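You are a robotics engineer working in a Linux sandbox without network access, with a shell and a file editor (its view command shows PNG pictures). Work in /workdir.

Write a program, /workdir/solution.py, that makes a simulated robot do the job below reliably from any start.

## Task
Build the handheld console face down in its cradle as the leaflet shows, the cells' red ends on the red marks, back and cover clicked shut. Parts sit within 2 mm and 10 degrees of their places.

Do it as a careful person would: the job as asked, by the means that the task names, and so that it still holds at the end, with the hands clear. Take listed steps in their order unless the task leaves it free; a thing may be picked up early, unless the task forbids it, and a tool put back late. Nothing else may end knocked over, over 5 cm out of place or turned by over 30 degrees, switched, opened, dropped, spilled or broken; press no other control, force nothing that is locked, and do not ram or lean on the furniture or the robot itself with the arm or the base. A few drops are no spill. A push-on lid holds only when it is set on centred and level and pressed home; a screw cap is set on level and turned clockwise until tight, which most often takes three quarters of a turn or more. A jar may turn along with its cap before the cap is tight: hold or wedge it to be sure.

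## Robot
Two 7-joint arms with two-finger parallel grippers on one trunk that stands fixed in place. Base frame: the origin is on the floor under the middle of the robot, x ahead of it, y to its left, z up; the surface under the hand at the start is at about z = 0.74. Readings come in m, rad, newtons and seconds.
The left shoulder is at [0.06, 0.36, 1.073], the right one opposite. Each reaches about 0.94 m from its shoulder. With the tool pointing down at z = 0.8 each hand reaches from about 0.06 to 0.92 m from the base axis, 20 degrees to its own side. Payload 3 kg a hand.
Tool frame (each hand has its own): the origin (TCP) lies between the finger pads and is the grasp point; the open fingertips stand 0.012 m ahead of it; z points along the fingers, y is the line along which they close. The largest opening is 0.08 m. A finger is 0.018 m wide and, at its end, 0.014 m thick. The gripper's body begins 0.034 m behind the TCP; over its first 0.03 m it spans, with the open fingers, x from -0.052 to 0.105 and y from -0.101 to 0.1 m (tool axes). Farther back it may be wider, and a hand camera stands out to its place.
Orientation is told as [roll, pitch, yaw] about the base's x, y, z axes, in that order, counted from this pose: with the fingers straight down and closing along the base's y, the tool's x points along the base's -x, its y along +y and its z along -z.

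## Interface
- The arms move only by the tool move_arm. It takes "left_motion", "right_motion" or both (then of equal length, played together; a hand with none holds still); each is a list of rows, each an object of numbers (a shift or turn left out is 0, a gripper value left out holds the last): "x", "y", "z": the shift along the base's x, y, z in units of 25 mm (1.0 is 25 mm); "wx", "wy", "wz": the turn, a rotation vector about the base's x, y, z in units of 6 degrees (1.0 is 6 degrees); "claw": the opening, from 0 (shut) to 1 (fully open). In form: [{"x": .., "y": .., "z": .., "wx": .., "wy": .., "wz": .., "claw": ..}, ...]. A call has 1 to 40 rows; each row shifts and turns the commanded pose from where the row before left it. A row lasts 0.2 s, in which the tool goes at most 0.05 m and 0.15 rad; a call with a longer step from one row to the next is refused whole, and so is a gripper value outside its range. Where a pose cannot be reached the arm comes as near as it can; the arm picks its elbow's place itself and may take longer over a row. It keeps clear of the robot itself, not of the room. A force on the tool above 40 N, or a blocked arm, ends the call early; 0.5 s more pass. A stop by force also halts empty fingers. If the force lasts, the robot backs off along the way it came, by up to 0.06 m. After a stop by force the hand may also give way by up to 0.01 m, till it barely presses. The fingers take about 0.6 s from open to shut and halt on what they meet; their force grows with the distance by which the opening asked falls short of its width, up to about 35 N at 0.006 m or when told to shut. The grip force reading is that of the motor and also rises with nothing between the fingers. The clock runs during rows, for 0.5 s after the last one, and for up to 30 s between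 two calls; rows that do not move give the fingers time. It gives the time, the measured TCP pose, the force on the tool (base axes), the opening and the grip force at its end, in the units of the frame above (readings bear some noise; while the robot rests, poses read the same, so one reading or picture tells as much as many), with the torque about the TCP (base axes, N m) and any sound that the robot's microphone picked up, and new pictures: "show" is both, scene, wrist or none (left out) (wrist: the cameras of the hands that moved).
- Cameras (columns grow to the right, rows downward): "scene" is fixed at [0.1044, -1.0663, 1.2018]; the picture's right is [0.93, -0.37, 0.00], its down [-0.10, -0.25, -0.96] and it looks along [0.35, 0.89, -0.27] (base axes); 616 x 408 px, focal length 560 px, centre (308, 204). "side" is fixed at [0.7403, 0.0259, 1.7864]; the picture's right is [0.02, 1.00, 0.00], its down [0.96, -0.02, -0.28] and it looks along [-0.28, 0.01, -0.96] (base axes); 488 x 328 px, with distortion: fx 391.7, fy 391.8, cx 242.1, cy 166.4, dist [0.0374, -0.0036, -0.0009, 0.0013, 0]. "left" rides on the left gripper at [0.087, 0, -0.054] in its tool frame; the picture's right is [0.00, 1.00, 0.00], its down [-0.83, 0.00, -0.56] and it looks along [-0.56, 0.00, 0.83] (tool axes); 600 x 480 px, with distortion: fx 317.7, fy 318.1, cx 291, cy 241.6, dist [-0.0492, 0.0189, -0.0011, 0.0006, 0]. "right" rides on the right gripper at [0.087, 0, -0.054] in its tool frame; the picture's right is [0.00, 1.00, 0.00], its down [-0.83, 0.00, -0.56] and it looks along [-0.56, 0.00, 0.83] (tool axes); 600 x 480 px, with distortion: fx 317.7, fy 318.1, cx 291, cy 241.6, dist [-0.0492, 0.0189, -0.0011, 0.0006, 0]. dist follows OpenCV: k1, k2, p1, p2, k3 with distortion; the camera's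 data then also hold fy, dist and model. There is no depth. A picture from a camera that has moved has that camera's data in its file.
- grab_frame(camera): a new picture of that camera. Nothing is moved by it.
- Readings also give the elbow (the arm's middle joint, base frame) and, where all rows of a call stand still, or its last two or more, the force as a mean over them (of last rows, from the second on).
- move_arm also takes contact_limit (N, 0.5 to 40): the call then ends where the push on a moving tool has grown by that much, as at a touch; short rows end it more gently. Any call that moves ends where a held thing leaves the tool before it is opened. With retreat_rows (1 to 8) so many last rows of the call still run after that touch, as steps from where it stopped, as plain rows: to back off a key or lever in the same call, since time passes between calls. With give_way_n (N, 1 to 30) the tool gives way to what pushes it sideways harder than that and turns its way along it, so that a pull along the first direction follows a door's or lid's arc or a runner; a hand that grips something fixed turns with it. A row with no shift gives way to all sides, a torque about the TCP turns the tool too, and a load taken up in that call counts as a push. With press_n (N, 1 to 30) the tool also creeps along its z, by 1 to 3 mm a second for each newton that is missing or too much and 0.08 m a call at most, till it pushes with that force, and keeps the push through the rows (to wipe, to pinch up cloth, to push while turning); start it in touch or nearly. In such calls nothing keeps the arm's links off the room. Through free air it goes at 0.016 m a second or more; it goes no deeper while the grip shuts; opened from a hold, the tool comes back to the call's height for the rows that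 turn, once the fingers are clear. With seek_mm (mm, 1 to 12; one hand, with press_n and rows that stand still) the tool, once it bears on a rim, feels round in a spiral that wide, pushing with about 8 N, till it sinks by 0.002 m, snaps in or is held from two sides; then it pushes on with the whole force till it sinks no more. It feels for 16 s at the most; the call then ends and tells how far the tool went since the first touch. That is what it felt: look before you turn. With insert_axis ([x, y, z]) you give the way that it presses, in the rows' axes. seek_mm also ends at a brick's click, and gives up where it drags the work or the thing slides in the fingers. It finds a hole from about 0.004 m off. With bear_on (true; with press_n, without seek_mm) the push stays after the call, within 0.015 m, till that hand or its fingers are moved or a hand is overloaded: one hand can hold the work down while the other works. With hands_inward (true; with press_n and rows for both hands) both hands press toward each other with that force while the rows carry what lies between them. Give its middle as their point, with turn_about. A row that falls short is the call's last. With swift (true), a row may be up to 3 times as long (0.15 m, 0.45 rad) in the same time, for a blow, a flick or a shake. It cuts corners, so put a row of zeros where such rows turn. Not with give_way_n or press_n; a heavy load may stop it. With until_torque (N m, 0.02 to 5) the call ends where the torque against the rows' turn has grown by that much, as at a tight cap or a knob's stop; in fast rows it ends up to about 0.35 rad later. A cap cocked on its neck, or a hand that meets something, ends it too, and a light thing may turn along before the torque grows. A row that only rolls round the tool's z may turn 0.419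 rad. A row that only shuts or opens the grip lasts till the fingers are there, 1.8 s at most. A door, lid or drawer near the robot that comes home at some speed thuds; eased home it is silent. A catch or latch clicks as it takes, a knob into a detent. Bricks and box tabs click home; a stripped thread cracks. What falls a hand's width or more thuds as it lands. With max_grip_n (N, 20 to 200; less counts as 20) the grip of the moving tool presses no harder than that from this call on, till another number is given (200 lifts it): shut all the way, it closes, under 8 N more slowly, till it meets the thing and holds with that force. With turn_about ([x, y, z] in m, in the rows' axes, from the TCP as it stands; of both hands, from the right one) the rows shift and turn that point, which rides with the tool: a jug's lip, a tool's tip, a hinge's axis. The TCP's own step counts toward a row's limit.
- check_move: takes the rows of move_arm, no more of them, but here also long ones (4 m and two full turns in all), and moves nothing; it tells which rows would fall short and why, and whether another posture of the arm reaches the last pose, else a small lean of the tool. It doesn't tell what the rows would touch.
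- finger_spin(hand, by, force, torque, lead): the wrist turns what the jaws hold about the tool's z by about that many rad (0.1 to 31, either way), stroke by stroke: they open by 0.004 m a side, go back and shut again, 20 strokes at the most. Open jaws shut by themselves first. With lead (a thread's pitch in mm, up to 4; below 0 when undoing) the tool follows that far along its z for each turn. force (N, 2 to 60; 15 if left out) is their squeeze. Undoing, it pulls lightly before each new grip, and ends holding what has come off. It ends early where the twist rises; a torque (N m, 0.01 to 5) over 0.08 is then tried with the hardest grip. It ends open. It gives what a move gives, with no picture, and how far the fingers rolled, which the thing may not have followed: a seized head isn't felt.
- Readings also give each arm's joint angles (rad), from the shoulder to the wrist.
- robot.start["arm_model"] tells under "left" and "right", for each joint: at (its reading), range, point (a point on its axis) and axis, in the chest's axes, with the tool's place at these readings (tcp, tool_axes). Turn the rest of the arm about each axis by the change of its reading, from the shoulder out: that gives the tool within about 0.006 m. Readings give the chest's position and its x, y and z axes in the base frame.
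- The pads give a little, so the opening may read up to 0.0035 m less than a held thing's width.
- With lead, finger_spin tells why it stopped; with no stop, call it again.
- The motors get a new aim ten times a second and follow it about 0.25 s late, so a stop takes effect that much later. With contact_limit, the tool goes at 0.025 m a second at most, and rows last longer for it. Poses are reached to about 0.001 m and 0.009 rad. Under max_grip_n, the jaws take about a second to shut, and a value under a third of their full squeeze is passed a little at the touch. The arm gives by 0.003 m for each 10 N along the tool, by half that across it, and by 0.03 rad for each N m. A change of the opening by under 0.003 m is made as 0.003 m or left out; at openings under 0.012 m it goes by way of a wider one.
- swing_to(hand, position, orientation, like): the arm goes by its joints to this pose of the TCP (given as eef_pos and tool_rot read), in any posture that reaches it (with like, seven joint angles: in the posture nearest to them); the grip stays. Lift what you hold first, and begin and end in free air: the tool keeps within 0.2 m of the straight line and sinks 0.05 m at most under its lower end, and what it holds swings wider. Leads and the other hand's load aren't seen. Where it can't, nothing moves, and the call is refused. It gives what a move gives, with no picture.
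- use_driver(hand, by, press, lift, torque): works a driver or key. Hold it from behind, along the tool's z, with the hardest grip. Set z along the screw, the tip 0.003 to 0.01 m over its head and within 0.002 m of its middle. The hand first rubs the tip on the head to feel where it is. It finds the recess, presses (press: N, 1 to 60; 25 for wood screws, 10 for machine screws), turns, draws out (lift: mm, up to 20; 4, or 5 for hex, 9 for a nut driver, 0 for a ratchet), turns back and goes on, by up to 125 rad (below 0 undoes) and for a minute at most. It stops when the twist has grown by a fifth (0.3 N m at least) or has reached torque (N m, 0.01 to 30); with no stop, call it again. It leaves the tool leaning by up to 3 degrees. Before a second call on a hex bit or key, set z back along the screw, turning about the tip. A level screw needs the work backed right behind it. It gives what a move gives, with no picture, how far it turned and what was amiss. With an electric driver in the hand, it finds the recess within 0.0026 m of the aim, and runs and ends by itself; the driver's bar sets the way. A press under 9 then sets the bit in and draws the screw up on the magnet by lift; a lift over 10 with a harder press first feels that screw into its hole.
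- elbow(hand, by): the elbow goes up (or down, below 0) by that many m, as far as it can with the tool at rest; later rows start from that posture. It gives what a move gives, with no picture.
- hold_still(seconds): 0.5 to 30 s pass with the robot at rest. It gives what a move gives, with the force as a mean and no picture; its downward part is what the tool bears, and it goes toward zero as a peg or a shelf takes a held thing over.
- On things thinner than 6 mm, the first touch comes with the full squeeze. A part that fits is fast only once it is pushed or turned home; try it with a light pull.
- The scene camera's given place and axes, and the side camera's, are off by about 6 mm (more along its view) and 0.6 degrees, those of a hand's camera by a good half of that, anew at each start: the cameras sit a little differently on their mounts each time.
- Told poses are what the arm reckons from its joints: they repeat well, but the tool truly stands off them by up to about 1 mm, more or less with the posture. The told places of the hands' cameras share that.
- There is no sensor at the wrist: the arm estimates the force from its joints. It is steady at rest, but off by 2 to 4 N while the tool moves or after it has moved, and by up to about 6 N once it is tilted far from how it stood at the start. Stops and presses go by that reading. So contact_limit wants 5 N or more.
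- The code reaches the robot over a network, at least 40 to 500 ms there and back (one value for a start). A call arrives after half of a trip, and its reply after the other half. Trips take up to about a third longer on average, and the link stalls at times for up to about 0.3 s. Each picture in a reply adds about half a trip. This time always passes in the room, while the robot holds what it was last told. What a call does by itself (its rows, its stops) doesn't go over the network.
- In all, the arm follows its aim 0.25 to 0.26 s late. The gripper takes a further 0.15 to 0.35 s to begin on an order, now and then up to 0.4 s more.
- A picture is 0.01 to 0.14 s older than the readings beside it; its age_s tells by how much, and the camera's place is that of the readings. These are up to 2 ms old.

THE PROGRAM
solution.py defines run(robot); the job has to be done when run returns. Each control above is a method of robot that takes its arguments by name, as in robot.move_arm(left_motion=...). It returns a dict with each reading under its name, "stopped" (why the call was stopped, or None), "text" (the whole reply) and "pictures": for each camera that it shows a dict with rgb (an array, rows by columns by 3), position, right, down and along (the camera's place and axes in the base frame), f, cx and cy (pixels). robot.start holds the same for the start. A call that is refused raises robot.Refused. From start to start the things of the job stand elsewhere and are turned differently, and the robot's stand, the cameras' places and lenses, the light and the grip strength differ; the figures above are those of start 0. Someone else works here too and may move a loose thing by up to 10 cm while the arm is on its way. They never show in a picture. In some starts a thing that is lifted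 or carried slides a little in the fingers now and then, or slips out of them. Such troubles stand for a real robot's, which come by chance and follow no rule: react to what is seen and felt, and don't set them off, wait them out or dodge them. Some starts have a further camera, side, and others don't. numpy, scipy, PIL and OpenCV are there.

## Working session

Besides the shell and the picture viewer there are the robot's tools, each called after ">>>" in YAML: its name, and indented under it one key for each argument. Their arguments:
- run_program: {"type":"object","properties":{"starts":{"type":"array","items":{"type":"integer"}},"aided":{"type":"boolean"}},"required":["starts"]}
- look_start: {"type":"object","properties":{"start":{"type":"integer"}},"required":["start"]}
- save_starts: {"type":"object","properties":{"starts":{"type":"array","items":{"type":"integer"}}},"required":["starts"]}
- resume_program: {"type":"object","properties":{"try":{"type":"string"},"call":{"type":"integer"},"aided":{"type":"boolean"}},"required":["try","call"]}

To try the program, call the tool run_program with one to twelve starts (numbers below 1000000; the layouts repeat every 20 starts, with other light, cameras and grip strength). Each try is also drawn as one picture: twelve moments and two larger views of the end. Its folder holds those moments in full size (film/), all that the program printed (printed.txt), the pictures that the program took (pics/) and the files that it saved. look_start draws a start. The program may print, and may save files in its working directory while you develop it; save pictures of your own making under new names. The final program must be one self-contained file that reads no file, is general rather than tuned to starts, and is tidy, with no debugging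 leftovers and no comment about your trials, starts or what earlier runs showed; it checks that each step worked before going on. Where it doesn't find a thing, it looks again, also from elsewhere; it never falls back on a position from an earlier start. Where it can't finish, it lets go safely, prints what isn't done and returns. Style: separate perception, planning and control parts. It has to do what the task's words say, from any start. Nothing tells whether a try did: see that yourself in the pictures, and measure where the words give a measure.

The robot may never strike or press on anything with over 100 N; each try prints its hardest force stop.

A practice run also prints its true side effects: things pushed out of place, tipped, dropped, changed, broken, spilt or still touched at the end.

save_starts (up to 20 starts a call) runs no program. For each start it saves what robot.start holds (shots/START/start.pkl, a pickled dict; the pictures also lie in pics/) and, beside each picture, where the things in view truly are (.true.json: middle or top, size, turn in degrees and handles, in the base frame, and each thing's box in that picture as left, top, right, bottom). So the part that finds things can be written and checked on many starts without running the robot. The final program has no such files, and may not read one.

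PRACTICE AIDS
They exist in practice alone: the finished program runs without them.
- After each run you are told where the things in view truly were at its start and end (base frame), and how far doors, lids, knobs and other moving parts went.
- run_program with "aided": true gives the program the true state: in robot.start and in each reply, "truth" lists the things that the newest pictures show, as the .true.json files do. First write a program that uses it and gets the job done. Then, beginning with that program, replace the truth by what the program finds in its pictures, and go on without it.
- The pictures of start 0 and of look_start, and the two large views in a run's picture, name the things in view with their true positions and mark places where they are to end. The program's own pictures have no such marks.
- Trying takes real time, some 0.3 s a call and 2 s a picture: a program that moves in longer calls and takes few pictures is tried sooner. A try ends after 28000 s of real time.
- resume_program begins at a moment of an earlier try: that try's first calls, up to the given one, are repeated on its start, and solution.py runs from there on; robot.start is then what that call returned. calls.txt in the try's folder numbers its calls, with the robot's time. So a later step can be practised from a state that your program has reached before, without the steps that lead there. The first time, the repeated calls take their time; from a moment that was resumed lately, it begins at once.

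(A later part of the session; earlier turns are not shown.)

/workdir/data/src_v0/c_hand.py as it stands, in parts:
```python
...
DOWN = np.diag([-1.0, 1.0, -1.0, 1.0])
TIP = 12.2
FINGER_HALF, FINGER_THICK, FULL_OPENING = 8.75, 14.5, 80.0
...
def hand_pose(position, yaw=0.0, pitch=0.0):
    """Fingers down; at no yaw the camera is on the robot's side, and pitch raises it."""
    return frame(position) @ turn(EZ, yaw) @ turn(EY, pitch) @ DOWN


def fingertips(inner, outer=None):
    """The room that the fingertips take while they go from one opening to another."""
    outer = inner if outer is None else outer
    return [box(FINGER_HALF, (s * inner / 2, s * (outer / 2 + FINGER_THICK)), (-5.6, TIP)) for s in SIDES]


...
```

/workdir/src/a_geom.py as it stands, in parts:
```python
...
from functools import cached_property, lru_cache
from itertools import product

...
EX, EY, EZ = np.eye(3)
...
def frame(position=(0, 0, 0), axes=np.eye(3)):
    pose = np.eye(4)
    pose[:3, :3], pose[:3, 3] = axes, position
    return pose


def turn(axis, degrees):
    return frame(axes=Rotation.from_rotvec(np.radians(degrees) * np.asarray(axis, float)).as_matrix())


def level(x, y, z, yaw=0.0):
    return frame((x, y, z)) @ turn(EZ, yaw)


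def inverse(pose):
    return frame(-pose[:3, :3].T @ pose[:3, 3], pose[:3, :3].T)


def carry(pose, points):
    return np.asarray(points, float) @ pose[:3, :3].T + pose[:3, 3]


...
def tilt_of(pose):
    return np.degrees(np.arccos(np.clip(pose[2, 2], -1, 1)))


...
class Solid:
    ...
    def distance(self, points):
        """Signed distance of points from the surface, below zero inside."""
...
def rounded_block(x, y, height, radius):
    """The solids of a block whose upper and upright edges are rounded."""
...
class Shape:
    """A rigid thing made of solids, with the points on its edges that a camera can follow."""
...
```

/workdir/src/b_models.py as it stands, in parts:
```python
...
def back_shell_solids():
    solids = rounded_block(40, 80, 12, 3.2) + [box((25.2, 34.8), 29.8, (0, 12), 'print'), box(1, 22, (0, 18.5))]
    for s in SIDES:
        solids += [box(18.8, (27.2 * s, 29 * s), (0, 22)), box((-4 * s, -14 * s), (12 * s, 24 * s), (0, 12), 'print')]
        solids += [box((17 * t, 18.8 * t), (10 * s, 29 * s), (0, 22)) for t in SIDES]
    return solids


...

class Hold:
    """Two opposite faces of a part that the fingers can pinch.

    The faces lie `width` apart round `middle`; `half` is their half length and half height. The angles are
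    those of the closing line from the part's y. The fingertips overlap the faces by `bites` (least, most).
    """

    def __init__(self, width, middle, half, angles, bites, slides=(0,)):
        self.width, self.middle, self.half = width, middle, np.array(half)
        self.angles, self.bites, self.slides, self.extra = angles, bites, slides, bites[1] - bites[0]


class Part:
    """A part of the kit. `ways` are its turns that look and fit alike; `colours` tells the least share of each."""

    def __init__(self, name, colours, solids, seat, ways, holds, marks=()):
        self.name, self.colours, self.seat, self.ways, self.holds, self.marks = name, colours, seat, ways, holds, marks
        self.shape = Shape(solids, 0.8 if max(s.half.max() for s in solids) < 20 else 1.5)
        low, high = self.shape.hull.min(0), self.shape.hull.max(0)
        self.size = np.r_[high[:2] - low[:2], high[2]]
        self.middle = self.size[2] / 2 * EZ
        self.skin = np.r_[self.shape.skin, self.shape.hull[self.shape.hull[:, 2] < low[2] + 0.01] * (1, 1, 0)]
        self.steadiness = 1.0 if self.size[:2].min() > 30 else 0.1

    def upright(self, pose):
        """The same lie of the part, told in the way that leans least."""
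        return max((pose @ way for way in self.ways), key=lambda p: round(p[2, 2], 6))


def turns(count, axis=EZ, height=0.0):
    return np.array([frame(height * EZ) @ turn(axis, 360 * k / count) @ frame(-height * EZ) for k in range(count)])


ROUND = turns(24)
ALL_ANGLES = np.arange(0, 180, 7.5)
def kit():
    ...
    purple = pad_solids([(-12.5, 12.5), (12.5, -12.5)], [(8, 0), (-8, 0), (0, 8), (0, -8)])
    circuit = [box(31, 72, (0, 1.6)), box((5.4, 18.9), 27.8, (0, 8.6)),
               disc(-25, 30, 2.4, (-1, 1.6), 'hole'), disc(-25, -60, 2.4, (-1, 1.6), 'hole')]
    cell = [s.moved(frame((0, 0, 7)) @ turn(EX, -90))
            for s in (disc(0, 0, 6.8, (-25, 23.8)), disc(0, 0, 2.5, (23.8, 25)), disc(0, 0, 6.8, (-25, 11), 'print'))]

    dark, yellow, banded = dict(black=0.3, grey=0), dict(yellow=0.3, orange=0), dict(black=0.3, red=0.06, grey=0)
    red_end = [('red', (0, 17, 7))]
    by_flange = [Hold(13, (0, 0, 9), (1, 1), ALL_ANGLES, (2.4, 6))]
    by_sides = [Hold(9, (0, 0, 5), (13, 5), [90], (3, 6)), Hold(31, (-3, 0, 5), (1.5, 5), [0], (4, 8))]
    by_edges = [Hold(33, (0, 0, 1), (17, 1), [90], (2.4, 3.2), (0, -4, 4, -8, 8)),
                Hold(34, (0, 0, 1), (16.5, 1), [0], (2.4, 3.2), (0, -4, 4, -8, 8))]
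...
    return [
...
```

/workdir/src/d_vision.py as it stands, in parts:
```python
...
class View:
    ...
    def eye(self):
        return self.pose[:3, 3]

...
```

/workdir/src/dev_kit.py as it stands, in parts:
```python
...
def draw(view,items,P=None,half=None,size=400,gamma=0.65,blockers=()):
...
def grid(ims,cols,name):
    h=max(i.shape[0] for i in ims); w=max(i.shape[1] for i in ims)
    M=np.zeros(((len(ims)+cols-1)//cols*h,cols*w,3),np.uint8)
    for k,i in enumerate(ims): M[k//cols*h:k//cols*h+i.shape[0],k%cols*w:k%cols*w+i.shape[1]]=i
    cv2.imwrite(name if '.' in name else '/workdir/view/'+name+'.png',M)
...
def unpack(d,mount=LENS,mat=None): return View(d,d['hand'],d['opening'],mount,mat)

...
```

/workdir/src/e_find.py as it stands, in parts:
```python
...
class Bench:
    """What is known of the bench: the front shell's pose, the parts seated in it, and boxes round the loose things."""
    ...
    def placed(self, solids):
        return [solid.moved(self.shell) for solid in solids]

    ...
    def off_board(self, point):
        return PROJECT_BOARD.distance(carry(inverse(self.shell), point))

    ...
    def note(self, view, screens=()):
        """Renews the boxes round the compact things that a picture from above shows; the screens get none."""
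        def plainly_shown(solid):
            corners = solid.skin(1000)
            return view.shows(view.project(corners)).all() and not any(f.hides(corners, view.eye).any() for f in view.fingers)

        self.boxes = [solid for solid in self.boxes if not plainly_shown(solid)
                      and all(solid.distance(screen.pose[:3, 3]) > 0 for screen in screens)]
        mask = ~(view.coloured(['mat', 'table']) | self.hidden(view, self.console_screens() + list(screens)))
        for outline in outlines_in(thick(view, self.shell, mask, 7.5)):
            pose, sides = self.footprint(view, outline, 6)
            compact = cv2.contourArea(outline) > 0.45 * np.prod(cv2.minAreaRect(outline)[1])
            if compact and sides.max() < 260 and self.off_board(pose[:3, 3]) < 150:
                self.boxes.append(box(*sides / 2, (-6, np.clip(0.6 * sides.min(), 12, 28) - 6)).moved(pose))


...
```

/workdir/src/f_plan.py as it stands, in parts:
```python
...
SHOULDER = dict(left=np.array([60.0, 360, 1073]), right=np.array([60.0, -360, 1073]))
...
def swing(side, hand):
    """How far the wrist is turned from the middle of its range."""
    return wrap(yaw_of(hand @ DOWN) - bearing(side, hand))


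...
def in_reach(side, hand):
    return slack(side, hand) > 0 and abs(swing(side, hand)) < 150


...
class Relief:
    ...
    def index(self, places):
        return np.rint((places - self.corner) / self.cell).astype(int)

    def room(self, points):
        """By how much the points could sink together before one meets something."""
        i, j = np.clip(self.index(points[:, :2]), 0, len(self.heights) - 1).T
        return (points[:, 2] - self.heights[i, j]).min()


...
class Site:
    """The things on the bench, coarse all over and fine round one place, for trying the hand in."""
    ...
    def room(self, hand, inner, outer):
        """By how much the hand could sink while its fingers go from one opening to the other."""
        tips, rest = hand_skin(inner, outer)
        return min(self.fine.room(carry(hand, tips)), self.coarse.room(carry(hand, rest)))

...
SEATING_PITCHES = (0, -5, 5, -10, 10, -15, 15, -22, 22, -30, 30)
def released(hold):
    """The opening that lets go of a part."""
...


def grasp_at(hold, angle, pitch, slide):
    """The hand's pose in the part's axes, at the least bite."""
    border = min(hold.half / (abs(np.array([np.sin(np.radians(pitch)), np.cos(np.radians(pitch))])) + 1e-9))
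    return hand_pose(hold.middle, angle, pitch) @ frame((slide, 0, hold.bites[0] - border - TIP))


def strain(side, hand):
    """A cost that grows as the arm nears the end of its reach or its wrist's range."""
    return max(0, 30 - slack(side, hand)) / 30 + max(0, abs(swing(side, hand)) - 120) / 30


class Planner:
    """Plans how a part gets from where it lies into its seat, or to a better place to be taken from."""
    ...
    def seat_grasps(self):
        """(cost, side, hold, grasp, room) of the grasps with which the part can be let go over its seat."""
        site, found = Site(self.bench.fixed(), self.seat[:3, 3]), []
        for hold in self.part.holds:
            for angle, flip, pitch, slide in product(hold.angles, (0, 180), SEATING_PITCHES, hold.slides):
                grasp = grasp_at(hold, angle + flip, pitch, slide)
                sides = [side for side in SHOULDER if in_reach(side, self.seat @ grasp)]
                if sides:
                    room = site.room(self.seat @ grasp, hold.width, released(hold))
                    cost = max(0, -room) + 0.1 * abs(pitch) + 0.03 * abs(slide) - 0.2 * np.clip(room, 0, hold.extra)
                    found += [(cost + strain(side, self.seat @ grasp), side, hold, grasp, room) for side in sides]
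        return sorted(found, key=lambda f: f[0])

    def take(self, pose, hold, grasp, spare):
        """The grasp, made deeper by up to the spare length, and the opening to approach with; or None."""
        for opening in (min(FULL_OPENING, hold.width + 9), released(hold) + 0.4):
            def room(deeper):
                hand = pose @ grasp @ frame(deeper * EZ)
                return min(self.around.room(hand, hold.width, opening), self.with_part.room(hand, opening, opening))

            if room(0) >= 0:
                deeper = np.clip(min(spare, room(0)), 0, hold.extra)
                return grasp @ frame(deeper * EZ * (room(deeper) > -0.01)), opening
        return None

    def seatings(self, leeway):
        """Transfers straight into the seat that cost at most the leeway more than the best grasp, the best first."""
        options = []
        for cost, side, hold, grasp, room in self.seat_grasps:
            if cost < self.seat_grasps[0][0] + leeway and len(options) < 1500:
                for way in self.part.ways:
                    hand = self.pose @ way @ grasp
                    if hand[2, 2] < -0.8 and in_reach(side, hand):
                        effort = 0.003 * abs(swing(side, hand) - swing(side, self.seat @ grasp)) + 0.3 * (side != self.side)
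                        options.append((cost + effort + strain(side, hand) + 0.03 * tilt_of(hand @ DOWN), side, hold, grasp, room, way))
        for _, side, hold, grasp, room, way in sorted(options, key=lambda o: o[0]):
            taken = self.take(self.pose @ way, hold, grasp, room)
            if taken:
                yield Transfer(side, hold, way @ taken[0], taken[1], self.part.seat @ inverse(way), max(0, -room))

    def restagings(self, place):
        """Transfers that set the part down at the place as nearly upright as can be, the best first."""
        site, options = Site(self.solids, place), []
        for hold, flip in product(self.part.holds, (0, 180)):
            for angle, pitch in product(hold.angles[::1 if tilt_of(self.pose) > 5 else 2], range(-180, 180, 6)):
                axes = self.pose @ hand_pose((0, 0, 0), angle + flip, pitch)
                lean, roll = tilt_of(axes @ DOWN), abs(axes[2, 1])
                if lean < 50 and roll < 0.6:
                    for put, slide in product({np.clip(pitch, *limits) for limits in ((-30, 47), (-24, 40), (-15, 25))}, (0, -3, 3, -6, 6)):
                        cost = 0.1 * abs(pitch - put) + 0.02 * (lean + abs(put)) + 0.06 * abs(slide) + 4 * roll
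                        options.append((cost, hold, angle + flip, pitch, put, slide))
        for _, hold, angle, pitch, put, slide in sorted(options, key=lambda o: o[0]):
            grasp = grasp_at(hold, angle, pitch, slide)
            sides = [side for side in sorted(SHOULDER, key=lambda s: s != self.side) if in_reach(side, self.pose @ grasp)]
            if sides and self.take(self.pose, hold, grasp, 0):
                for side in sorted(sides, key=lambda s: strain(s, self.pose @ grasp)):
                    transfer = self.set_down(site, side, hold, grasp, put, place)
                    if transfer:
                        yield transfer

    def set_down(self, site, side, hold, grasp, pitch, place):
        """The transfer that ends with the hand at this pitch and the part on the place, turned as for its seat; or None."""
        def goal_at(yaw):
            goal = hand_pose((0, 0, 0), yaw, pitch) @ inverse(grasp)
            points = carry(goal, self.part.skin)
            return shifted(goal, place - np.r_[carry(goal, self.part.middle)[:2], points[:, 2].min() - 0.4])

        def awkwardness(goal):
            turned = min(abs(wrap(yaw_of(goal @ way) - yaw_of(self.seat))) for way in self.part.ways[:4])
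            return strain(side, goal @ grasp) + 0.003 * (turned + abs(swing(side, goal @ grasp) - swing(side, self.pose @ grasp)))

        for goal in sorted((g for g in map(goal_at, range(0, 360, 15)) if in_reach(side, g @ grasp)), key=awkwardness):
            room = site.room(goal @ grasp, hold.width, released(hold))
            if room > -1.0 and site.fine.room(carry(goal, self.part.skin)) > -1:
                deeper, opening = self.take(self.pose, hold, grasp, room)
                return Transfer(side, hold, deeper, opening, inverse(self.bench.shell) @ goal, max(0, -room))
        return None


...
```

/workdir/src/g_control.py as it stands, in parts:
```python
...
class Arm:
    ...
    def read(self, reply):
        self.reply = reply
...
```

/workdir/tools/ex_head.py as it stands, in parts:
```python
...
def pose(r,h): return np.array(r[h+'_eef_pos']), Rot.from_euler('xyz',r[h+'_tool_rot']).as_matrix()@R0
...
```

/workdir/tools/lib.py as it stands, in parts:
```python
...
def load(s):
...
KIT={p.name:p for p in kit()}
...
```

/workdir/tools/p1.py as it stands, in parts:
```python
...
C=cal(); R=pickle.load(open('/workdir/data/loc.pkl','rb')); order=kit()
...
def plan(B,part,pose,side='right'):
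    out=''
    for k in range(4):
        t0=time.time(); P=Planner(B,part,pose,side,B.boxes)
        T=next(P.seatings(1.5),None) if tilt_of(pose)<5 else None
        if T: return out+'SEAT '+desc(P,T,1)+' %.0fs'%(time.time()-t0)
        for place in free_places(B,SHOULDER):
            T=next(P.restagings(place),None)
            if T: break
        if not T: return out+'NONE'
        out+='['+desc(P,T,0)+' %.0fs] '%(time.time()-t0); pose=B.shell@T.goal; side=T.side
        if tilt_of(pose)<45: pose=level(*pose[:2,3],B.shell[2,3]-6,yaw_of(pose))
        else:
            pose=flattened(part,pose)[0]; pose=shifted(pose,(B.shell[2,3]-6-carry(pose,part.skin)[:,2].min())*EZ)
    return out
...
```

```bash
cd /workdir/tools; export OMP_NUM_THREADS=1; python t4.py > /dev/null; timeout 400 python p1.py | grep -v "^22.*: SEAT"
```

```text
6 left shoulder key: [r w31 o9 lean48>30 drop0.9 tilt180>102 0s] [r w31 o9 lean18>47 drop0.6 tilt90>25 0s] SEAT l w9 o9 lean10>10 drop0.6 0s
6 loudspeaker: [r w18 o9 lean29>47 drop0.9 tilt112>37 1s] SEAT r w13.6 o9 lean0>0 drop6.0 1s
6 teal pad: SEAT r w33 o9 lean0>0 drop5.3 0s
6 left shoulder key: SEAT l w9 o9 lean10>10 drop0.6 0s
6 screen: SEAT r w62 o9 lean0>0 drop3.4 0s
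6 cross key: SEAT r w28 o9 lean0>0 drop8.5 0s
6 start key strip: SEAT r w9 o9 lean0>0 drop9.0 0s
6 blue key: SEAT r w13 o9 lean0>0 drop3.2 1s
6 red key: SEAT r w13 o9 lean0>0 drop8.5 1s
6 cover: SEAT l w44 o4 lean0>0 drop0.0 0s
6 back shell: SEAT l w58 o9 lean0>0 drop0.0 0s
6 near cell: SEAT l w50 o4 lean0>0 drop5.1 0s
18 loudspeaker: [r w18 o9 lean49>30 drop0.0 tilt115>36 1s] SEAT r w13.6 o9 lean0>0 drop6.0 1s
18 cross key: [r w28 o9 lean47>18 drop0.0 tilt65>0 0s] SEAT r w28 o9 lean0>0 drop8.5 0s
18 left shoulder key: NONE
18 cover: [l w64 o9 lean21>0 drop0.0 tilt21>0 0s] SEAT l w44 o9 lean0>0 drop0.0 1s
22 cross key: [r w28 o9 lean0>0 drop0.0 tilt0>0 1s] SEAT l w28 o9 lean0>0 drop8.5 0s
22 teal pad: [r w34 o9 lean0>0 drop0.6 tilt0>0 1s] NONE
22 loudspeaker: [r w13.6 o9 lean18>18 drop0.0 tilt0>0 1s] SEAT l w13.6 o9 lean0>0 drop6.0 1s
22 screen: [r w62 o9 lean6>6 drop0.0 tilt0>0 1s] SEAT l w62 o9 lean0>0 drop3.4 0s
23 start key strip: [r w32 o9 lean48>24 drop0.0 tilt72>0 0s] SEAT r w9 o9 lean0>0 drop9.0 0s
23 left shoulder key: [r w9 o9 lean33>0 drop0.0 tilt33>0 0s] SEAT r w9 o9 lean15>15 drop1.3 0s
23 cover: [l w64 o9 lean24>0 drop0.0 tilt24>0 0s] SEAT l w44 o9 lean0>0 drop0.0 0s
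23 blue key: [l w13 o4 lean28>47 drop0.0 tilt76>1 0s] SEAT l w13 o9 lean0>0 drop3.2 0s
27 start key strip: [r w32 o9 lean18>47 drop0.5 tilt90>25 0s] SEAT r w9 o9 lean0>0 drop9.0 0s
28 start key strip: NONE
28 cross key: [r w28 o9 lean44>6 drop0.0 tilt50>0 1s] SEAT r w28 o9 lean0>0 drop8.5 1s
28 left shoulder key: [l w9 o4 lean30>47 drop0.0 tilt180>103 1s] [r w9 o9 lean48>30 drop0.0 tilt90>12 1s] SEAT l w9 o9 lean5>5 drop0.0 0s
28 cover: [l w64 o4 lean4>24 drop0.0 tilt26>0 1s] SEAT l w44 o9 lean0>0 drop0.0 1s
29 left shoulder key: [r w9 o9 lean41>12 drop0.0 tilt52>0 0s] SEAT l w9 o9 lean15>15 drop1.3 0s
31 start key strip: [r w32 o9 lean11>47 drop0.0 tilt70>13 0s] SEAT r w9 o9 lean0>0 drop9.0 0s
31 cover: [l w64 o9 lean22>0 drop0.0 tilt22>0 0s] SEAT r w64 o9 lean0>0 drop0.0 1s
32 left shoulder key: NONE
32 cover: [l w44 o9 lean16>0 drop0.0 tilt16>0 0s] SEAT l w44 o9 lean0>0 drop0.0 0s
34 start key strip: [r w32 o9 lean24>47 drop0.4 tilt72>1 0s] SEAT r w9 o9 lean0>0 drop9.0 0s
34 cover: [r w44 o9 lean19>0 drop0.0 tilt19>0 0s] SEAT r w44 o9 lean0>0 drop0.0 1s
35 left shoulder key: NONE
```

```bash
cd /workdir/tools; cat > p2.py <<'E'
from p1 import *
ims=[]
for s,name in((18,'left shoulder key'),(28,'start key strip'),(32,'left shoulder key'),(35,'left shoulder key'),(27,'start key strip'),(31,'start key strip')):
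    D=load(s)
    for r in R:
        if r[0]!=s or r[2]!=name or tilt_of(r[3][0].pose)<5: continue
        c=D['close'][r[1]]; side=c['views'][0]['side']; S,m,mat=C[s,side]; B=Bench(S); part=KIT[name]; p=r[3][0].pose
        for d in D['survey']: B.note(unpack(d,*C[s,d['side']][1:]))
        v=unpack(c['views'][0],m,mat); B.note(v,part.shape.placed(p))
        print(s,(p[:3,3]-S[:3,3]).round(),round(tilt_of(p)),'low',(carry(p,part.skin)[:,2].min()-S[2,3]).round(1),p[2,:3])
        ims.append(draw(v,[(part.shape,p)]+[(Shape([b],2),np.eye(4)) for b in B.boxes if b.distance(p[:3,3])<60],p[:3,3],50,320))
grid(ims,6,'a')
E
OMP_NUM_THREADS=1 python p2.py
```

```text
18 [-200. -175.  -12.] 82 low -20.0 [-0.95 -0.28  0.15]
28 [-154. -368.  -18.] 75 low -20.2 [-0.96  0.    0.27]
32 [-214. -351.  -15.] 94 low -20.5 [ 1.   -0.01 -0.06]
35 [ -93. -373.  -15.] 91 low -20.2 [ 1.   -0.   -0.02]
27 [-140. -369.  -16.] 90 low -20.7 [ 1. -0.  0.]
31 [-185. -284.  -18.] 70 low -20.7 [-0.94 -0.01  0.33]
```

View /workdir/view/a.png

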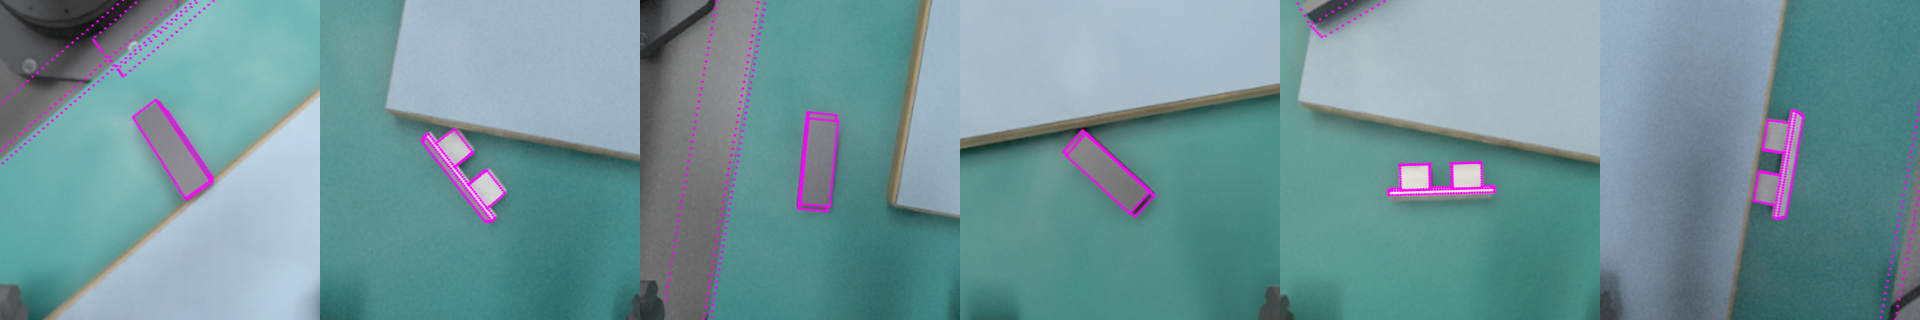

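```bash
cd /workdir && python - <<'E'
t=open('src/b_models.py').read()
old=t[t.index('class Hold'):t.index('class Part')]
new='''class Hold:
    """Two opposite faces of a part that the fingers can pinch.

    The faces lie `width` apart round `middle`; `half` is their half length and half height. The angles are those of
    the closing line from the part's y; without any, it runs along the part's z. The fingertips overlap the faces by
    `bites` (least, most), and may graze what the part lies on by `graze`.
    """

    def __init__(self, width, middle, half, angles, bites, slides=(0,), graze=0.0):
        self.width, self.half, self.slides, self.graze = width, np.array(half), slides, graze
        self.from_above = angles is not None
        self.angles = [angle + flip for angle in (angles if self.from_above else [0]) for flip in (0, 180)]
        self.base = frame(middle) @ turn(EX, 0 if self.from_above else 90)
        self.bite, self.extra = bites[0], bites[1] - bites[0]


'''
t=t.replace(old,new)
old=t[t.index("    by_flange = [Hold(13"):]
new='''    by_flange = [Hold(13, (0, 0, 9), (1, 1), ALL_ANGLES, (2.4, 6)), Hold(10, (0, 0, 5), (3.5, 3.5), None, (3, 6))]
    by_sides = [Hold(9, (0, 0, 5), (13, 5), [90], (3, 6)), Hold(31, (-3, 0, 5), (1.5, 5), [0], (4, 8)),
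                Hold(10, (0, 0, 5), (4.5, 13), None, (3.5, 7))]
    by_edges = [Hold(33, (0, 0, 1), (17, 1), [90], (2.4, 3.2), (0, -4, 4, -8, 8), 1.6),
                Hold(34, (0, 0, 1), (16.5, 1), [0], (2.4, 3.2), (0, -4, 4, -8, 8), 1.6)]
    by_ends = [Hold(50, (0, 0, 7), (2.5, 2.5), [0], (4, 5.5))]
    return [
        Part('blue key', dict(blue=0.3), key, level(-2, 46, -2), ROUND, by_flange),
        Part('red key', dict(red=0.3), key, level(11, 62, -2), ROUND, by_flange),
        Part('cross key', dark, cross, level(4, -54, -2), turns(4),
             [Hold(28, (0, 0, 9), (1, 1), ALL_ANGLES, (2.4, 6)), Hold(10, (0, 0, 5), (7, 7), None, (6, 10))]),
        Part('left shoulder key', dark, shoulder, level(38.5, 54, 2.5), turns(1), by_sides),
        Part('right shoulder key', dark, shoulder, level(38.5, -54, 2.5), turns(1), by_sides),
        Part('start key strip', dict(white=0.3, grey=0), strip, level(-27, 0, -2.5), turns(2),
             [Hold(9, (0, 0, 9.25), (16, 0.75), [90], (2.4, 6)),
              Hold(32, (0, 0, 9.25), (4.5, 0.75), [0], (2.4, 6), (0, -5, 5)),
              Hold(10, (0, 0, 5), (2.5, 12.5), None, (3, 5))]),
        Part('loudspeaker', dict(black=0.1, grey=0, white=0), speaker, level(-24.5, 55, 2.5), ROUND,
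             [Hold(13.8, (0, 0, 5.5), (1, 2.5), ALL_ANGLES, (2.4, 4.2)),
              Hold(18, (0, 0, 1.5), (1, 1.5), ALL_ANGLES, (2.2, 8)), Hold(8, (0, 0, 4), (5.5, 5.5), None, (4, 8))]),
        Part('screen', dict(orange=0.04, tan=0, grey=0, white=0), screen, level(8, 0, 2.5), turns(1),
             [Hold(62, (0, 0, 2.75), (22, 2.75), [0], (2.6, 4.5), (0, -4.5, 4.5)),
              Hold(44, (0, 0, 2.75), (31, 2.75), [90], (2.6, 4.5))]),
        Part('teal pad', dict(teal=0.3), teal, level(4.5, 54, 8.2), turns(2), by_edges),
        Part('purple pad', dict(purple=0.3), purple, level(4, -54, 8.2), turns(2), by_edges),
        Part('circuit board', dict(green=0.3), circuit, level(0, 0, 13.5), turns(1),
             [Hold(13.5, (12.15, 0, 5.1), (27.8, 3.5), [90], (4, 6)),
              Hold(55.6, (12.15, 0, 5.1), (6.75, 3.5), [0], (4, 6))]),
        Part('back shell', yellow, back_shell_solids(), level(0, 0, 13.5), turns(1),
             [Hold(58, (0, 0, 17), (18, 5), [0], (6.5, 8.5))]),
        Part('near cell', banded, cell, level(-9, 0, 25.5), turns(72, EY, 7), by_ends, red_end),
        Part('far cell', banded, cell, level(9, 0, 25.5, 180), turns(72, EY, 7), by_ends, red_end),
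        Part('cover', yellow, rounded_block(22, 32, 18, 2.5), level(0, 0, 25.5), turns(2),
             [Hold(44, (0, 0, 9), (32, 9), [90], (10, 13)), Hold(64, (0, 0, 9), (22, 9), [0], (10, 13))])]
'''
t=t.replace(old,new)
open('src/b_models.py','w').write(t)

t=open('src/e_find.py').read()
t=t.replace("if compact and sides.max() < 260 and self.off_board(pose[:3, 3]) < 150:","on_table = carry(inverse(self.shell), pose[:3, 3])[0] > -230 and self.off_board(pose[:3, 3]) < 150\n            if compact and on_table and sides.max() < 260:")
open('src/e_find.py','w').write(t)

t=open('src/f_plan.py').read()
t=t.replace("hand_pose(hold.middle, angle, pitch) @ frame((slide, 0, hold.bites[0] - border - TIP))","hold.base @ hand_pose((0, 0, 0), angle, pitch) @ frame((slide, 0, hold.bite - border - TIP))")
t=t.replace('''        for hold in self.part.holds:
            for angle, flip, pitch, slide in product(hold.angles, (0, 180), SEATING_PITCHES, hold.slides):
                grasp = grasp_at(hold, angle + flip, pitch, slide)
''','''        for hold in (hold for hold in self.part.holds if hold.from_above):
            for angle, pitch, slide in product(hold.angles, SEATING_PITCHES, hold.slides):
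                grasp = grasp_at(hold, angle, pitch, slide)
''')
t=t.replace('''            if room(0) >= 0:
                deeper = np.clip(min(spare, room(0)), 0, hold.extra)
                return grasp @ frame(deeper * EZ * (room(deeper) > -0.01)), opening
''','''            if room(0) >= -hold.graze:
                deeper = np.clip(min(spare, room(0)), 0, hold.extra)
                return grasp @ frame(deeper * EZ * (room(deeper) > -0.01)), opening
''')
old=t[t.index("        site, options = Site(self.solids, place), []"):t.index("            grasp = grasp_at(hold, angle, pitch, slide)\n            sides = [side for side in sorted")]
new='''        site, options = Site(self.solids, place), []
        puts = (-30, -24, -18, -12, -6, 0, 6, 12, 18, 24, 30, 36, 42, 47)
        ups = np.array([hand_pose((0, 0, 0), 0, put)[2, :3] for put in puts])
        for hold in self.part.holds:
            for angle, pitch in product(hold.angles, range(-180, 180, 6)):
                axes = hold.base @ hand_pose((0, 0, 0), angle, pitch)
                lean, roll = tilt_of(self.pose @ axes @ DOWN), abs(self.pose[2] @ axes[:, 1])
                if lean < 50 and roll < 0.6:
                    up = ups @ axes[:3, :3].T
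                    lie = np.array([tilt_of(self.part.upright(frame(axes=np.outer(EZ, u)))) for u in up])
                    costs = (0.1 * lie + 0.3 * (up @ (self.part.middle - self.part.shape.hull).T).max(1)
                             + 0.02 * (lean + np.abs(puts)) + 4 * roll)
                    options += [(costs[k] + 0.06 * abs(slide), hold, angle, pitch, puts[k], slide)
                                for k in np.argsort(costs)[:3] for slide in (0, -3, 3, -6, 6)]
        for _, hold, angle, pitch, put, slide in sorted(options, key=lambda o: o[0]):
'''
t=t.replace(old,new)
t=t.replace("lie = np.array([tilt_of(self.part.upright(frame(axes=np.outer(EZ, u)))) for u in up])","lie = np.degrees(np.arccos(np.clip((up @ self.part.ways[:, :3, 2].T).max(1), -1, 1)))")
t=t.replace("if room > -1.0 and site.fine","if room > -1.0 - hold.graze and site.fine")
t=t.replace('''    def seatings(self, leeway):''','''    def transfers(self, places, leeway):
        """The ways to go on with the part, the best first."""
        upright = tilt_of(self.pose) < 5
        if upright:
            yield from islice(self.seatings(leeway), 6)
        for place in places():
            yield from islice(self.restagings(place), 4)
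        if upright:
            yield from islice(self.seatings(15), 12)

    def seatings(self, leeway):''')
open('src/f_plan.py','w').write(t)
t=open('src/a_geom.py').read()
open('src/a_geom.py','w').write(t.replace("import product","import islice, product"))
E
cd tools; sed -i 's/T=next(P.seatings(1.5),None)/T=next(P.seatings(5 if "pad" in part.name else 1.5),None)/' p1.py; OMP_NUM_THREADS=1 timeout 500 python p1.py | grep -v "^6.*: SEAT"| grep -v "^22.*: SEAT [^ ]* [^ ]* [^ ]* lean0"
```

```text
6 left shoulder key: [r w31 o9 lean48>30 drop0.9 tilt180>102 0s] [r w31 o9 lean24>42 drop0.2 tilt90>24 0s] SEAT l w9 o9 lean10>10 drop0.6 0s
6 loudspeaker: [r w18 o9 lean29>47 drop0.8 tilt112>37 1s] SEAT r w13.8 o9 lean0>0 drop6.0 1s
18 loudspeaker: [r w18 o9 lean49>30 drop0.0 tilt115>36 1s] SEAT r w13.8 o9 lean0>0 drop6.0 1s
18 cross key: [r w28 o9 lean47>18 drop0.0 tilt65>0 0s] SEAT r w28 o9 lean0>0 drop8.5 0s
18 left shoulder key: [r w10 o9 lean18>0 drop0.0 tilt82>90 0s] [l w31 o9 lean18>47 drop0.6 tilt90>25 0s] SEAT l w9 o9 lean10>10 drop0.6 0s
18 cover: [l w64 o9 lean21>0 drop0.0 tilt21>0 0s] SEAT l w44 o9 lean0>0 drop0.0 0s
22 cross key: [r w28 o9 lean0>0 drop0.0 tilt0>0 1s] SEAT l w28 o9 lean0>0 drop8.5 0s
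22 left shoulder key: SEAT l w9 o9 lean10>10 drop0.6 0s
22 teal pad: [r w34 o9 lean0>0 drop0.6 tilt0>0 1s] SEAT l w33 o9 lean0>0 drop5.3 0s
22 loudspeaker: [r w13.8 o9 lean18>18 drop0.0 tilt0>0 1s] SEAT l w13.8 o9 lean0>0 drop6.0 1s
22 screen: [r w62 o9 lean6>6 drop0.0 tilt0>0 1s] SEAT l w62 o9 lean0>0 drop3.4 0s
22 left shoulder key: SEAT l w9 o9 lean10>10 drop0.6 0s
23 start key strip: [r w32 o9 lean48>24 drop0.0 tilt72>0 0s] SEAT r w9 o9 lean0>0 drop9.0 0s
23 left shoulder key: [r w9 o9 lean33>0 drop0.0 tilt33>0 0s] SEAT r w9 o9 lean15>15 drop1.3 0s
23 cover: [l w64 o9 lean24>0 drop0.0 tilt24>0 0s] SEAT l w44 o9 lean0>0 drop0.0 0s
23 blue key: [l w13 o4 lean28>47 drop0.0 tilt76>1 0s] SEAT l w13 o9 lean0>0 drop3.2 0s
27 start key strip: [r w32 o9 lean18>47 drop0.5 tilt90>25 0s] SEAT r w9 o9 lean0>0 drop9.0 0s
28 start key strip: NONE
28 cross key: [r w28 o9 lean44>6 drop0.0 tilt50>0 0s] SEAT r w28 o9 lean0>0 drop8.5 0s
28 left shoulder key: [r w31 o9 lean18>47 drop0.0 tilt180>115 1s] [r w31 o9 lean18>47 drop0.6 tilt90>25 0s] SEAT l w9 o9 lean5>5 drop0.0 0s
28 cover: [l w64 o4 lean4>24 drop0.0 tilt26>0 0s] SEAT l w44 o9 lean0>0 drop0.0 0s
29 left shoulder key: [r w9 o9 lean46>6 drop0.0 tilt52>0 0s] SEAT l w9 o9 lean15>15 drop1.3 0s
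31 start key strip: [r w32 o9 lean11>47 drop0.0 tilt70>13 0s] SEAT r w9 o9 lean0>0 drop9.0 0s
31 cover: [l w64 o9 lean22>0 drop0.0 tilt22>0 0s] SEAT r w64 o9 lean0>0 drop0.0 0s
32 left shoulder key: NONE
32 cover: [l w44 o9 lean16>0 drop0.0 tilt16>0 0s] SEAT l w44 o9 lean0>0 drop0.0 0s
34 start key strip: [r w32 o9 lean24>47 drop0.4 tilt72>1 0s] SEAT r w9 o9 lean0>0 drop9.0 0s
34 cover: [r w44 o9 lean19>0 drop0.0 tilt19>0 0s] SEAT r w64 o9 lean0>0 drop0.0 0s
35 left shoulder key: NONE
```

```bash
cd /workdir && python - <<'E'
t=open('src/f_plan.py').read()
old=t[t.index('def grasp_at'):t.index('def strain')]
new='''def grasp_at(hold, angle, pitch, spot, slide=0.0):
    """The hand's pose in the part's axes, at the least bite on a spot of the faces, which slides across the pad."""
    back = np.array([np.sin(np.radians(pitch)), np.cos(np.radians(pitch))]) + 1e-9
    border = min((hold.half * np.sign(back) - spot) / back)
    return (hold.base @ turn(EZ, angle) @ hand_pose((spot[0], 0, spot[1]), 0, pitch)
            @ frame((slide, 0, hold.bite - border - TIP)))


'''
t=t.replace(old,new)
t=t.replace("grasp = grasp_at(hold, angle, pitch, slide)\n                sides = [side for side in SHOULDER","grasp = grasp_at(hold, angle, pitch, (slide, 0))\n                sides = [side for side in SHOULDER")
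t=t.replace('''        for hold in self.part.holds:
            for angle, pitch in product(hold.angles, range(-180, 180, 6)):
''','''        for hold in self.part.holds:
            spots = [share * hold.half * (hold.half == hold.half.max()) for share in (0, -0.7, 0.7)[:3 if hold.half.max() > 8 else 1]]
            for angle, pitch in product(hold.angles, range(-180, 180, 6)):
''')
t=t.replace('''                    options += [(costs[k] + 0.06 * abs(slide), hold, angle, pitch, puts[k], slide)
                                for k in np.argsort(costs)[:3] for slide in (0, -3, 3, -6, 6)]
        for _, hold, angle, pitch, put, slide in sorted(options, key=lambda o: o[0]):
            grasp = grasp_at(hold, angle, pitch, slide)
''','''                    options += [(costs[k] + 0.06 * abs(slide) + 0.1 * abs(spot).sum(), puts[k], hold, (angle, pitch, spot, slide))
                                for k, spot, slide in product(np.argsort(costs)[:3], spots, (0, -3, 3, -6, 6))]
        for _, put, hold, manner in sorted(options, key=lambda o: o[0]):
            grasp = grasp_at(hold, *manner)
''')
t=t.replace("spots = [share * hold.half * (hold.half == hold.half.max()) for share in","spots = [k * hold.half * (hold.half == hold.half.max()) for k in")
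open('src/f_plan.py','w').write(t)
E
cd tools; OMP_NUM_THREADS=1 timeout 500 python p1.py | grep -E "^(18|28|32|35|31|27) (left|start)"; cat > p2.py <<'E'
from p1 import *
s=32; D=load(s)
for r in R:
    if r[0]!=s or r[2]!='left shoulder key' or tilt_of(r[3][0].pose)<5: continue
    c=D['close'][r[1]]; side=c['views'][0]['side']; S,m,mat=C[s,side]; B=Bench(S); part=KIT[r[2]]; p=r[3][0].pose
    P=Planner(B,part,p,side,[]); print(p,S)
    for hold in part.holds:
      for a in hold.angles:
        for pitch in range(-180,180,18):
            g=grasp_at(hold,a,pitch,(0,0)); h=p@g
            if tilt_of(h@DOWN)<50: print(hold.width,a,pitch,round(tilt_of(h@DOWN)),in_reach('right',h),round(swing('right',h)),P.around.room(h,hold.width,hold.width+9).round(1),P.with_part.room(h,hold.width+9,hold.width+9).round(1))
E
python p2.py | head -30
```

```text
18 left shoulder key: [r w10 o9 lean18>0 drop0.0 tilt82>90 0s] [l w31 o9 lean18>47 drop0.6 tilt90>25 0s] SEAT l w9 o9 lean10>10 drop0.6 0s
27 start key strip: [r w32 o9 lean18>47 drop0.5 tilt90>25 0s] SEAT r w9 o9 lean0>0 drop9.0 0s
28 start key strip: NONE
28 left shoulder key: [r w31 o9 lean18>47 drop0.0 tilt180>115 0s] [r w31 o9 lean18>47 drop0.6 tilt90>25 0s] SEAT l w9 o9 lean5>5 drop0.0 0s
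31 start key strip: [r w32 o9 lean11>47 drop0.0 tilt70>13 0s] SEAT r w9 o9 lean0>0 drop9.0 0s
32 left shoulder key: [r w10 o4 lean4>0 drop0.0 tilt94>90 1s] [r w10 o9 lean0>0 drop0.0 tilt90>90 1s] [r w10 o9 lean0>0 drop0.0 tilt90>90 1s] [r w10 o9 lean0>0 drop0.0 tilt90>90 1s] 
35 left shoulder key: [r w10 o4 lean1>0 drop0.0 tilt91>90 0s] [r w10 o9 lean0>0 drop0.0 tilt90>90 1s] [r w10 o9 lean0>0 drop0.0 tilt90>90 1s] [r w10 o9 lean0>0 drop0.0 tilt90>90 1s] 
[[   0.06    0.08    1.    473.44]
 [  -0.     -1.      0.08 -359.96]
 [   1.     -0.01   -0.06  745.13]
 [   0.      0.      0.      1.  ]] [[  1.     0.    -0.   686.95]
 [ -0.     1.     0.    -8.68]
 [  0.    -0.     1.   760.33]
 [  0.     0.     0.     1.  ]]
31 0 54 40 True 139 -34.5 -34.5
31 0 72 22 True 139 -4.9 -4.9
31 0 90 4 True 139 -2.4 -2.4
31 0 108 14 True 139 -3.9 -3.9
31 0 126 32 True 139 -5.9 -5.9
31 180 -126 32 True -41 -6.0 -6.0
31 180 -108 14 True -41 -3.9 -3.9
31 180 -90 4 True -41 -2.4 -2.4
31 180 -72 22 True -41 -4.9 -4.9
31 180 -54 40 True -41 -9.8 -9.8
10 0 54 36 True -131 -21.3 -21.3
10 0 72 18 True -131 -13.1 -13.1
10 0 90 4 True -131 -10.7 -10.7
10 0 108 19 True -131 -13.3 -13.3
10 0 126 37 True -131 -15.2 -15.2
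10 180 -126 37 True 49 -15.2 -15.2
10 180 -108 19 True 49 -13.3 -13.3
10 180 -90 4 True 49 -10.7 -10.7
10 180 -72 18 True 49 -13.1 -13.1
10 180 -54 36 True 49 -15.1 -15.1
```

```bash
cd /workdir && python - <<'E'
t=open('src/f_plan.py').read()
t=t.replace("for k in (0, -0.7, 0.7)[:3 if hold.half.max() > 8 else 1]]","for k in (0, -0.6, 0.6, -1, 1)[:5 if hold.half.max() > 8 else 1]]")
t=t.replace("self.with_part.room(hand, opening, opening))","self.with_part.room(hand, hold.width + 3, opening))")
open('src/f_plan.py','w').write(t)
t=open('src/b_models.py').read()
t=t.replace("                Hold(10, (0, 0, 5), (4.5, 13), None, (3.5, 7))]","                Hold(26, (1.4, 0, 5), (3.1, 5), [0], (3, 5)), Hold(10, (0, 0, 5), (4.5, 13), None, (3.5, 7))]")
open('src/b_models.py','w').write(t)
t=open('src/f_plan.py').read()
t=t.replace("        for hold in (hold for hold in self.part.holds if hold.from_above):","        for hold in (hold for hold in self.part.holds[:2] if hold.from_above):")
open('src/f_plan.py','w').write(t)
E
cd tools; OMP_NUM_THREADS=1 timeout 500 python p1.py | grep -E "NONE|\] $|^(18|28|32|35|31|27) (left|start)"
```

```text
18 left shoulder key: [r w10 o9 lean18>0 drop0.0 tilt82>90 1s] [l w31 o9 lean18>47 drop0.6 tilt90>25 0s] SEAT l w9 o9 lean10>10 drop0.6 0s
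27 start key strip: [r w32 o9 lean18>47 drop0.5 tilt90>25 0s] SEAT r w9 o9 lean0>0 drop9.0 0s
28 start key strip: NONE
28 left shoulder key: [r w26 o9 lean30>47 drop0.0 tilt180>103 0s] [r w26 o9 lean42>30 drop0.0 tilt90>18 0s] SEAT l w9 o9 lean5>5 drop0.0 0s
29 left shoulder key: NONE
31 start key strip: [r w32 o9 lean11>47 drop0.0 tilt70>13 0s] SEAT r w9 o9 lean0>0 drop9.0 0s
31 cover: NONE
32 left shoulder key: [r w26 o9 lean16>47 drop0.0 tilt94>31 0s] [l w9 o9 lean0>0 drop0.0 tilt0>0 0s] SEAT l w9 o9 lean10>10 drop0.6 0s
35 left shoulder key: [r w10 o4 lean1>0 drop0.0 tilt91>90 1s] [r w26 o9 lean30>47 drop0.0 tilt90>13 0s] [l w9 o9 lean0>0 drop0.0 tilt0>0 1s] SEAT l w9 o9 lean5>5 drop0.0 0s
```

```bash
cd /workdir && python - <<'E'
t=open('src/f_plan.py').read()
old=t[t.index("        for opening in (min(FULL_OPENING"):t.index("    def transfers")]
new='''        def room(deeper, opening):
            hand = pose @ grasp @ frame(deeper * EZ)
            skin = carry(inverse(hand) @ pose, self.part.skin)
            if any(tip.distance(skin).min() < 0.4 for tip in fingertips(hold.width + 2, opening)):
                return -np.inf
            return min(self.around.room(hand, hold.width, opening), self.with_part.room(hand, opening, opening))

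        for opening in (min(FULL_OPENING, hold.width + 9), released(hold) + 0.4):
            if room(0, opening) >= -hold.graze:
                deeper = np.clip(min(spare, room(0, opening)), 0, hold.extra)
                return grasp @ frame(deeper * EZ * (room(deeper, opening) > -0.01)), opening
        return None

'''
open('src/f_plan.py','w').write(t.replace(old,new))
E
cd tools; OMP_NUM_THREADS=1 timeout 500 python p1.py | grep -E "NONE|\] $|^(29|31) (left|cov)"; sed -i "s/s=32/s=28/;s/'left shoulder key'/'start key strip'/;s/range(-180,180,18)/range(-180,180,6)/;s/g=grasp_at(hold,a,pitch,(0,0)); h=p@g/g=max((grasp_at(hold,a,pitch,k*hold.half*(hold.half==hold.half.max()),sl) for k in(-1,0,1) for sl in(-6,0,6)),key=lambda g:P.around.room(p@g,hold.width,hold.width+4)); h=p@g/;s/<50:/<14:/;s/width+9/width+4/g" p2.py; python p2.py | tail -n +8
```

```text
28 start key strip: NONE
29 left shoulder key: [r w9 o9 lean46>6 drop0.0 tilt52>0 0s] SEAT l w9 o9 lean15>15 drop1.3 0s
31 cover: [l w64 o9 lean22>0 drop0.0 tilt22>0 0s] SEAT r w64 o9 lean0>0 drop0.0 0s
32 0 -84 9 False -179 -8.4 -8.4
32 0 -78 3 False -179 -8.2 -8.2
32 0 -72 3 False 180 -8.2 -8.2
32 0 -66 9 False 180 -8.4 -8.4
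32 180 66 9 True 0 -8.4 -8.4
32 180 72 3 True 0 -8.2 -8.2
32 180 78 3 True 1 -8.2 -8.2
32 180 84 9 True 1 -8.4 -8.4
```

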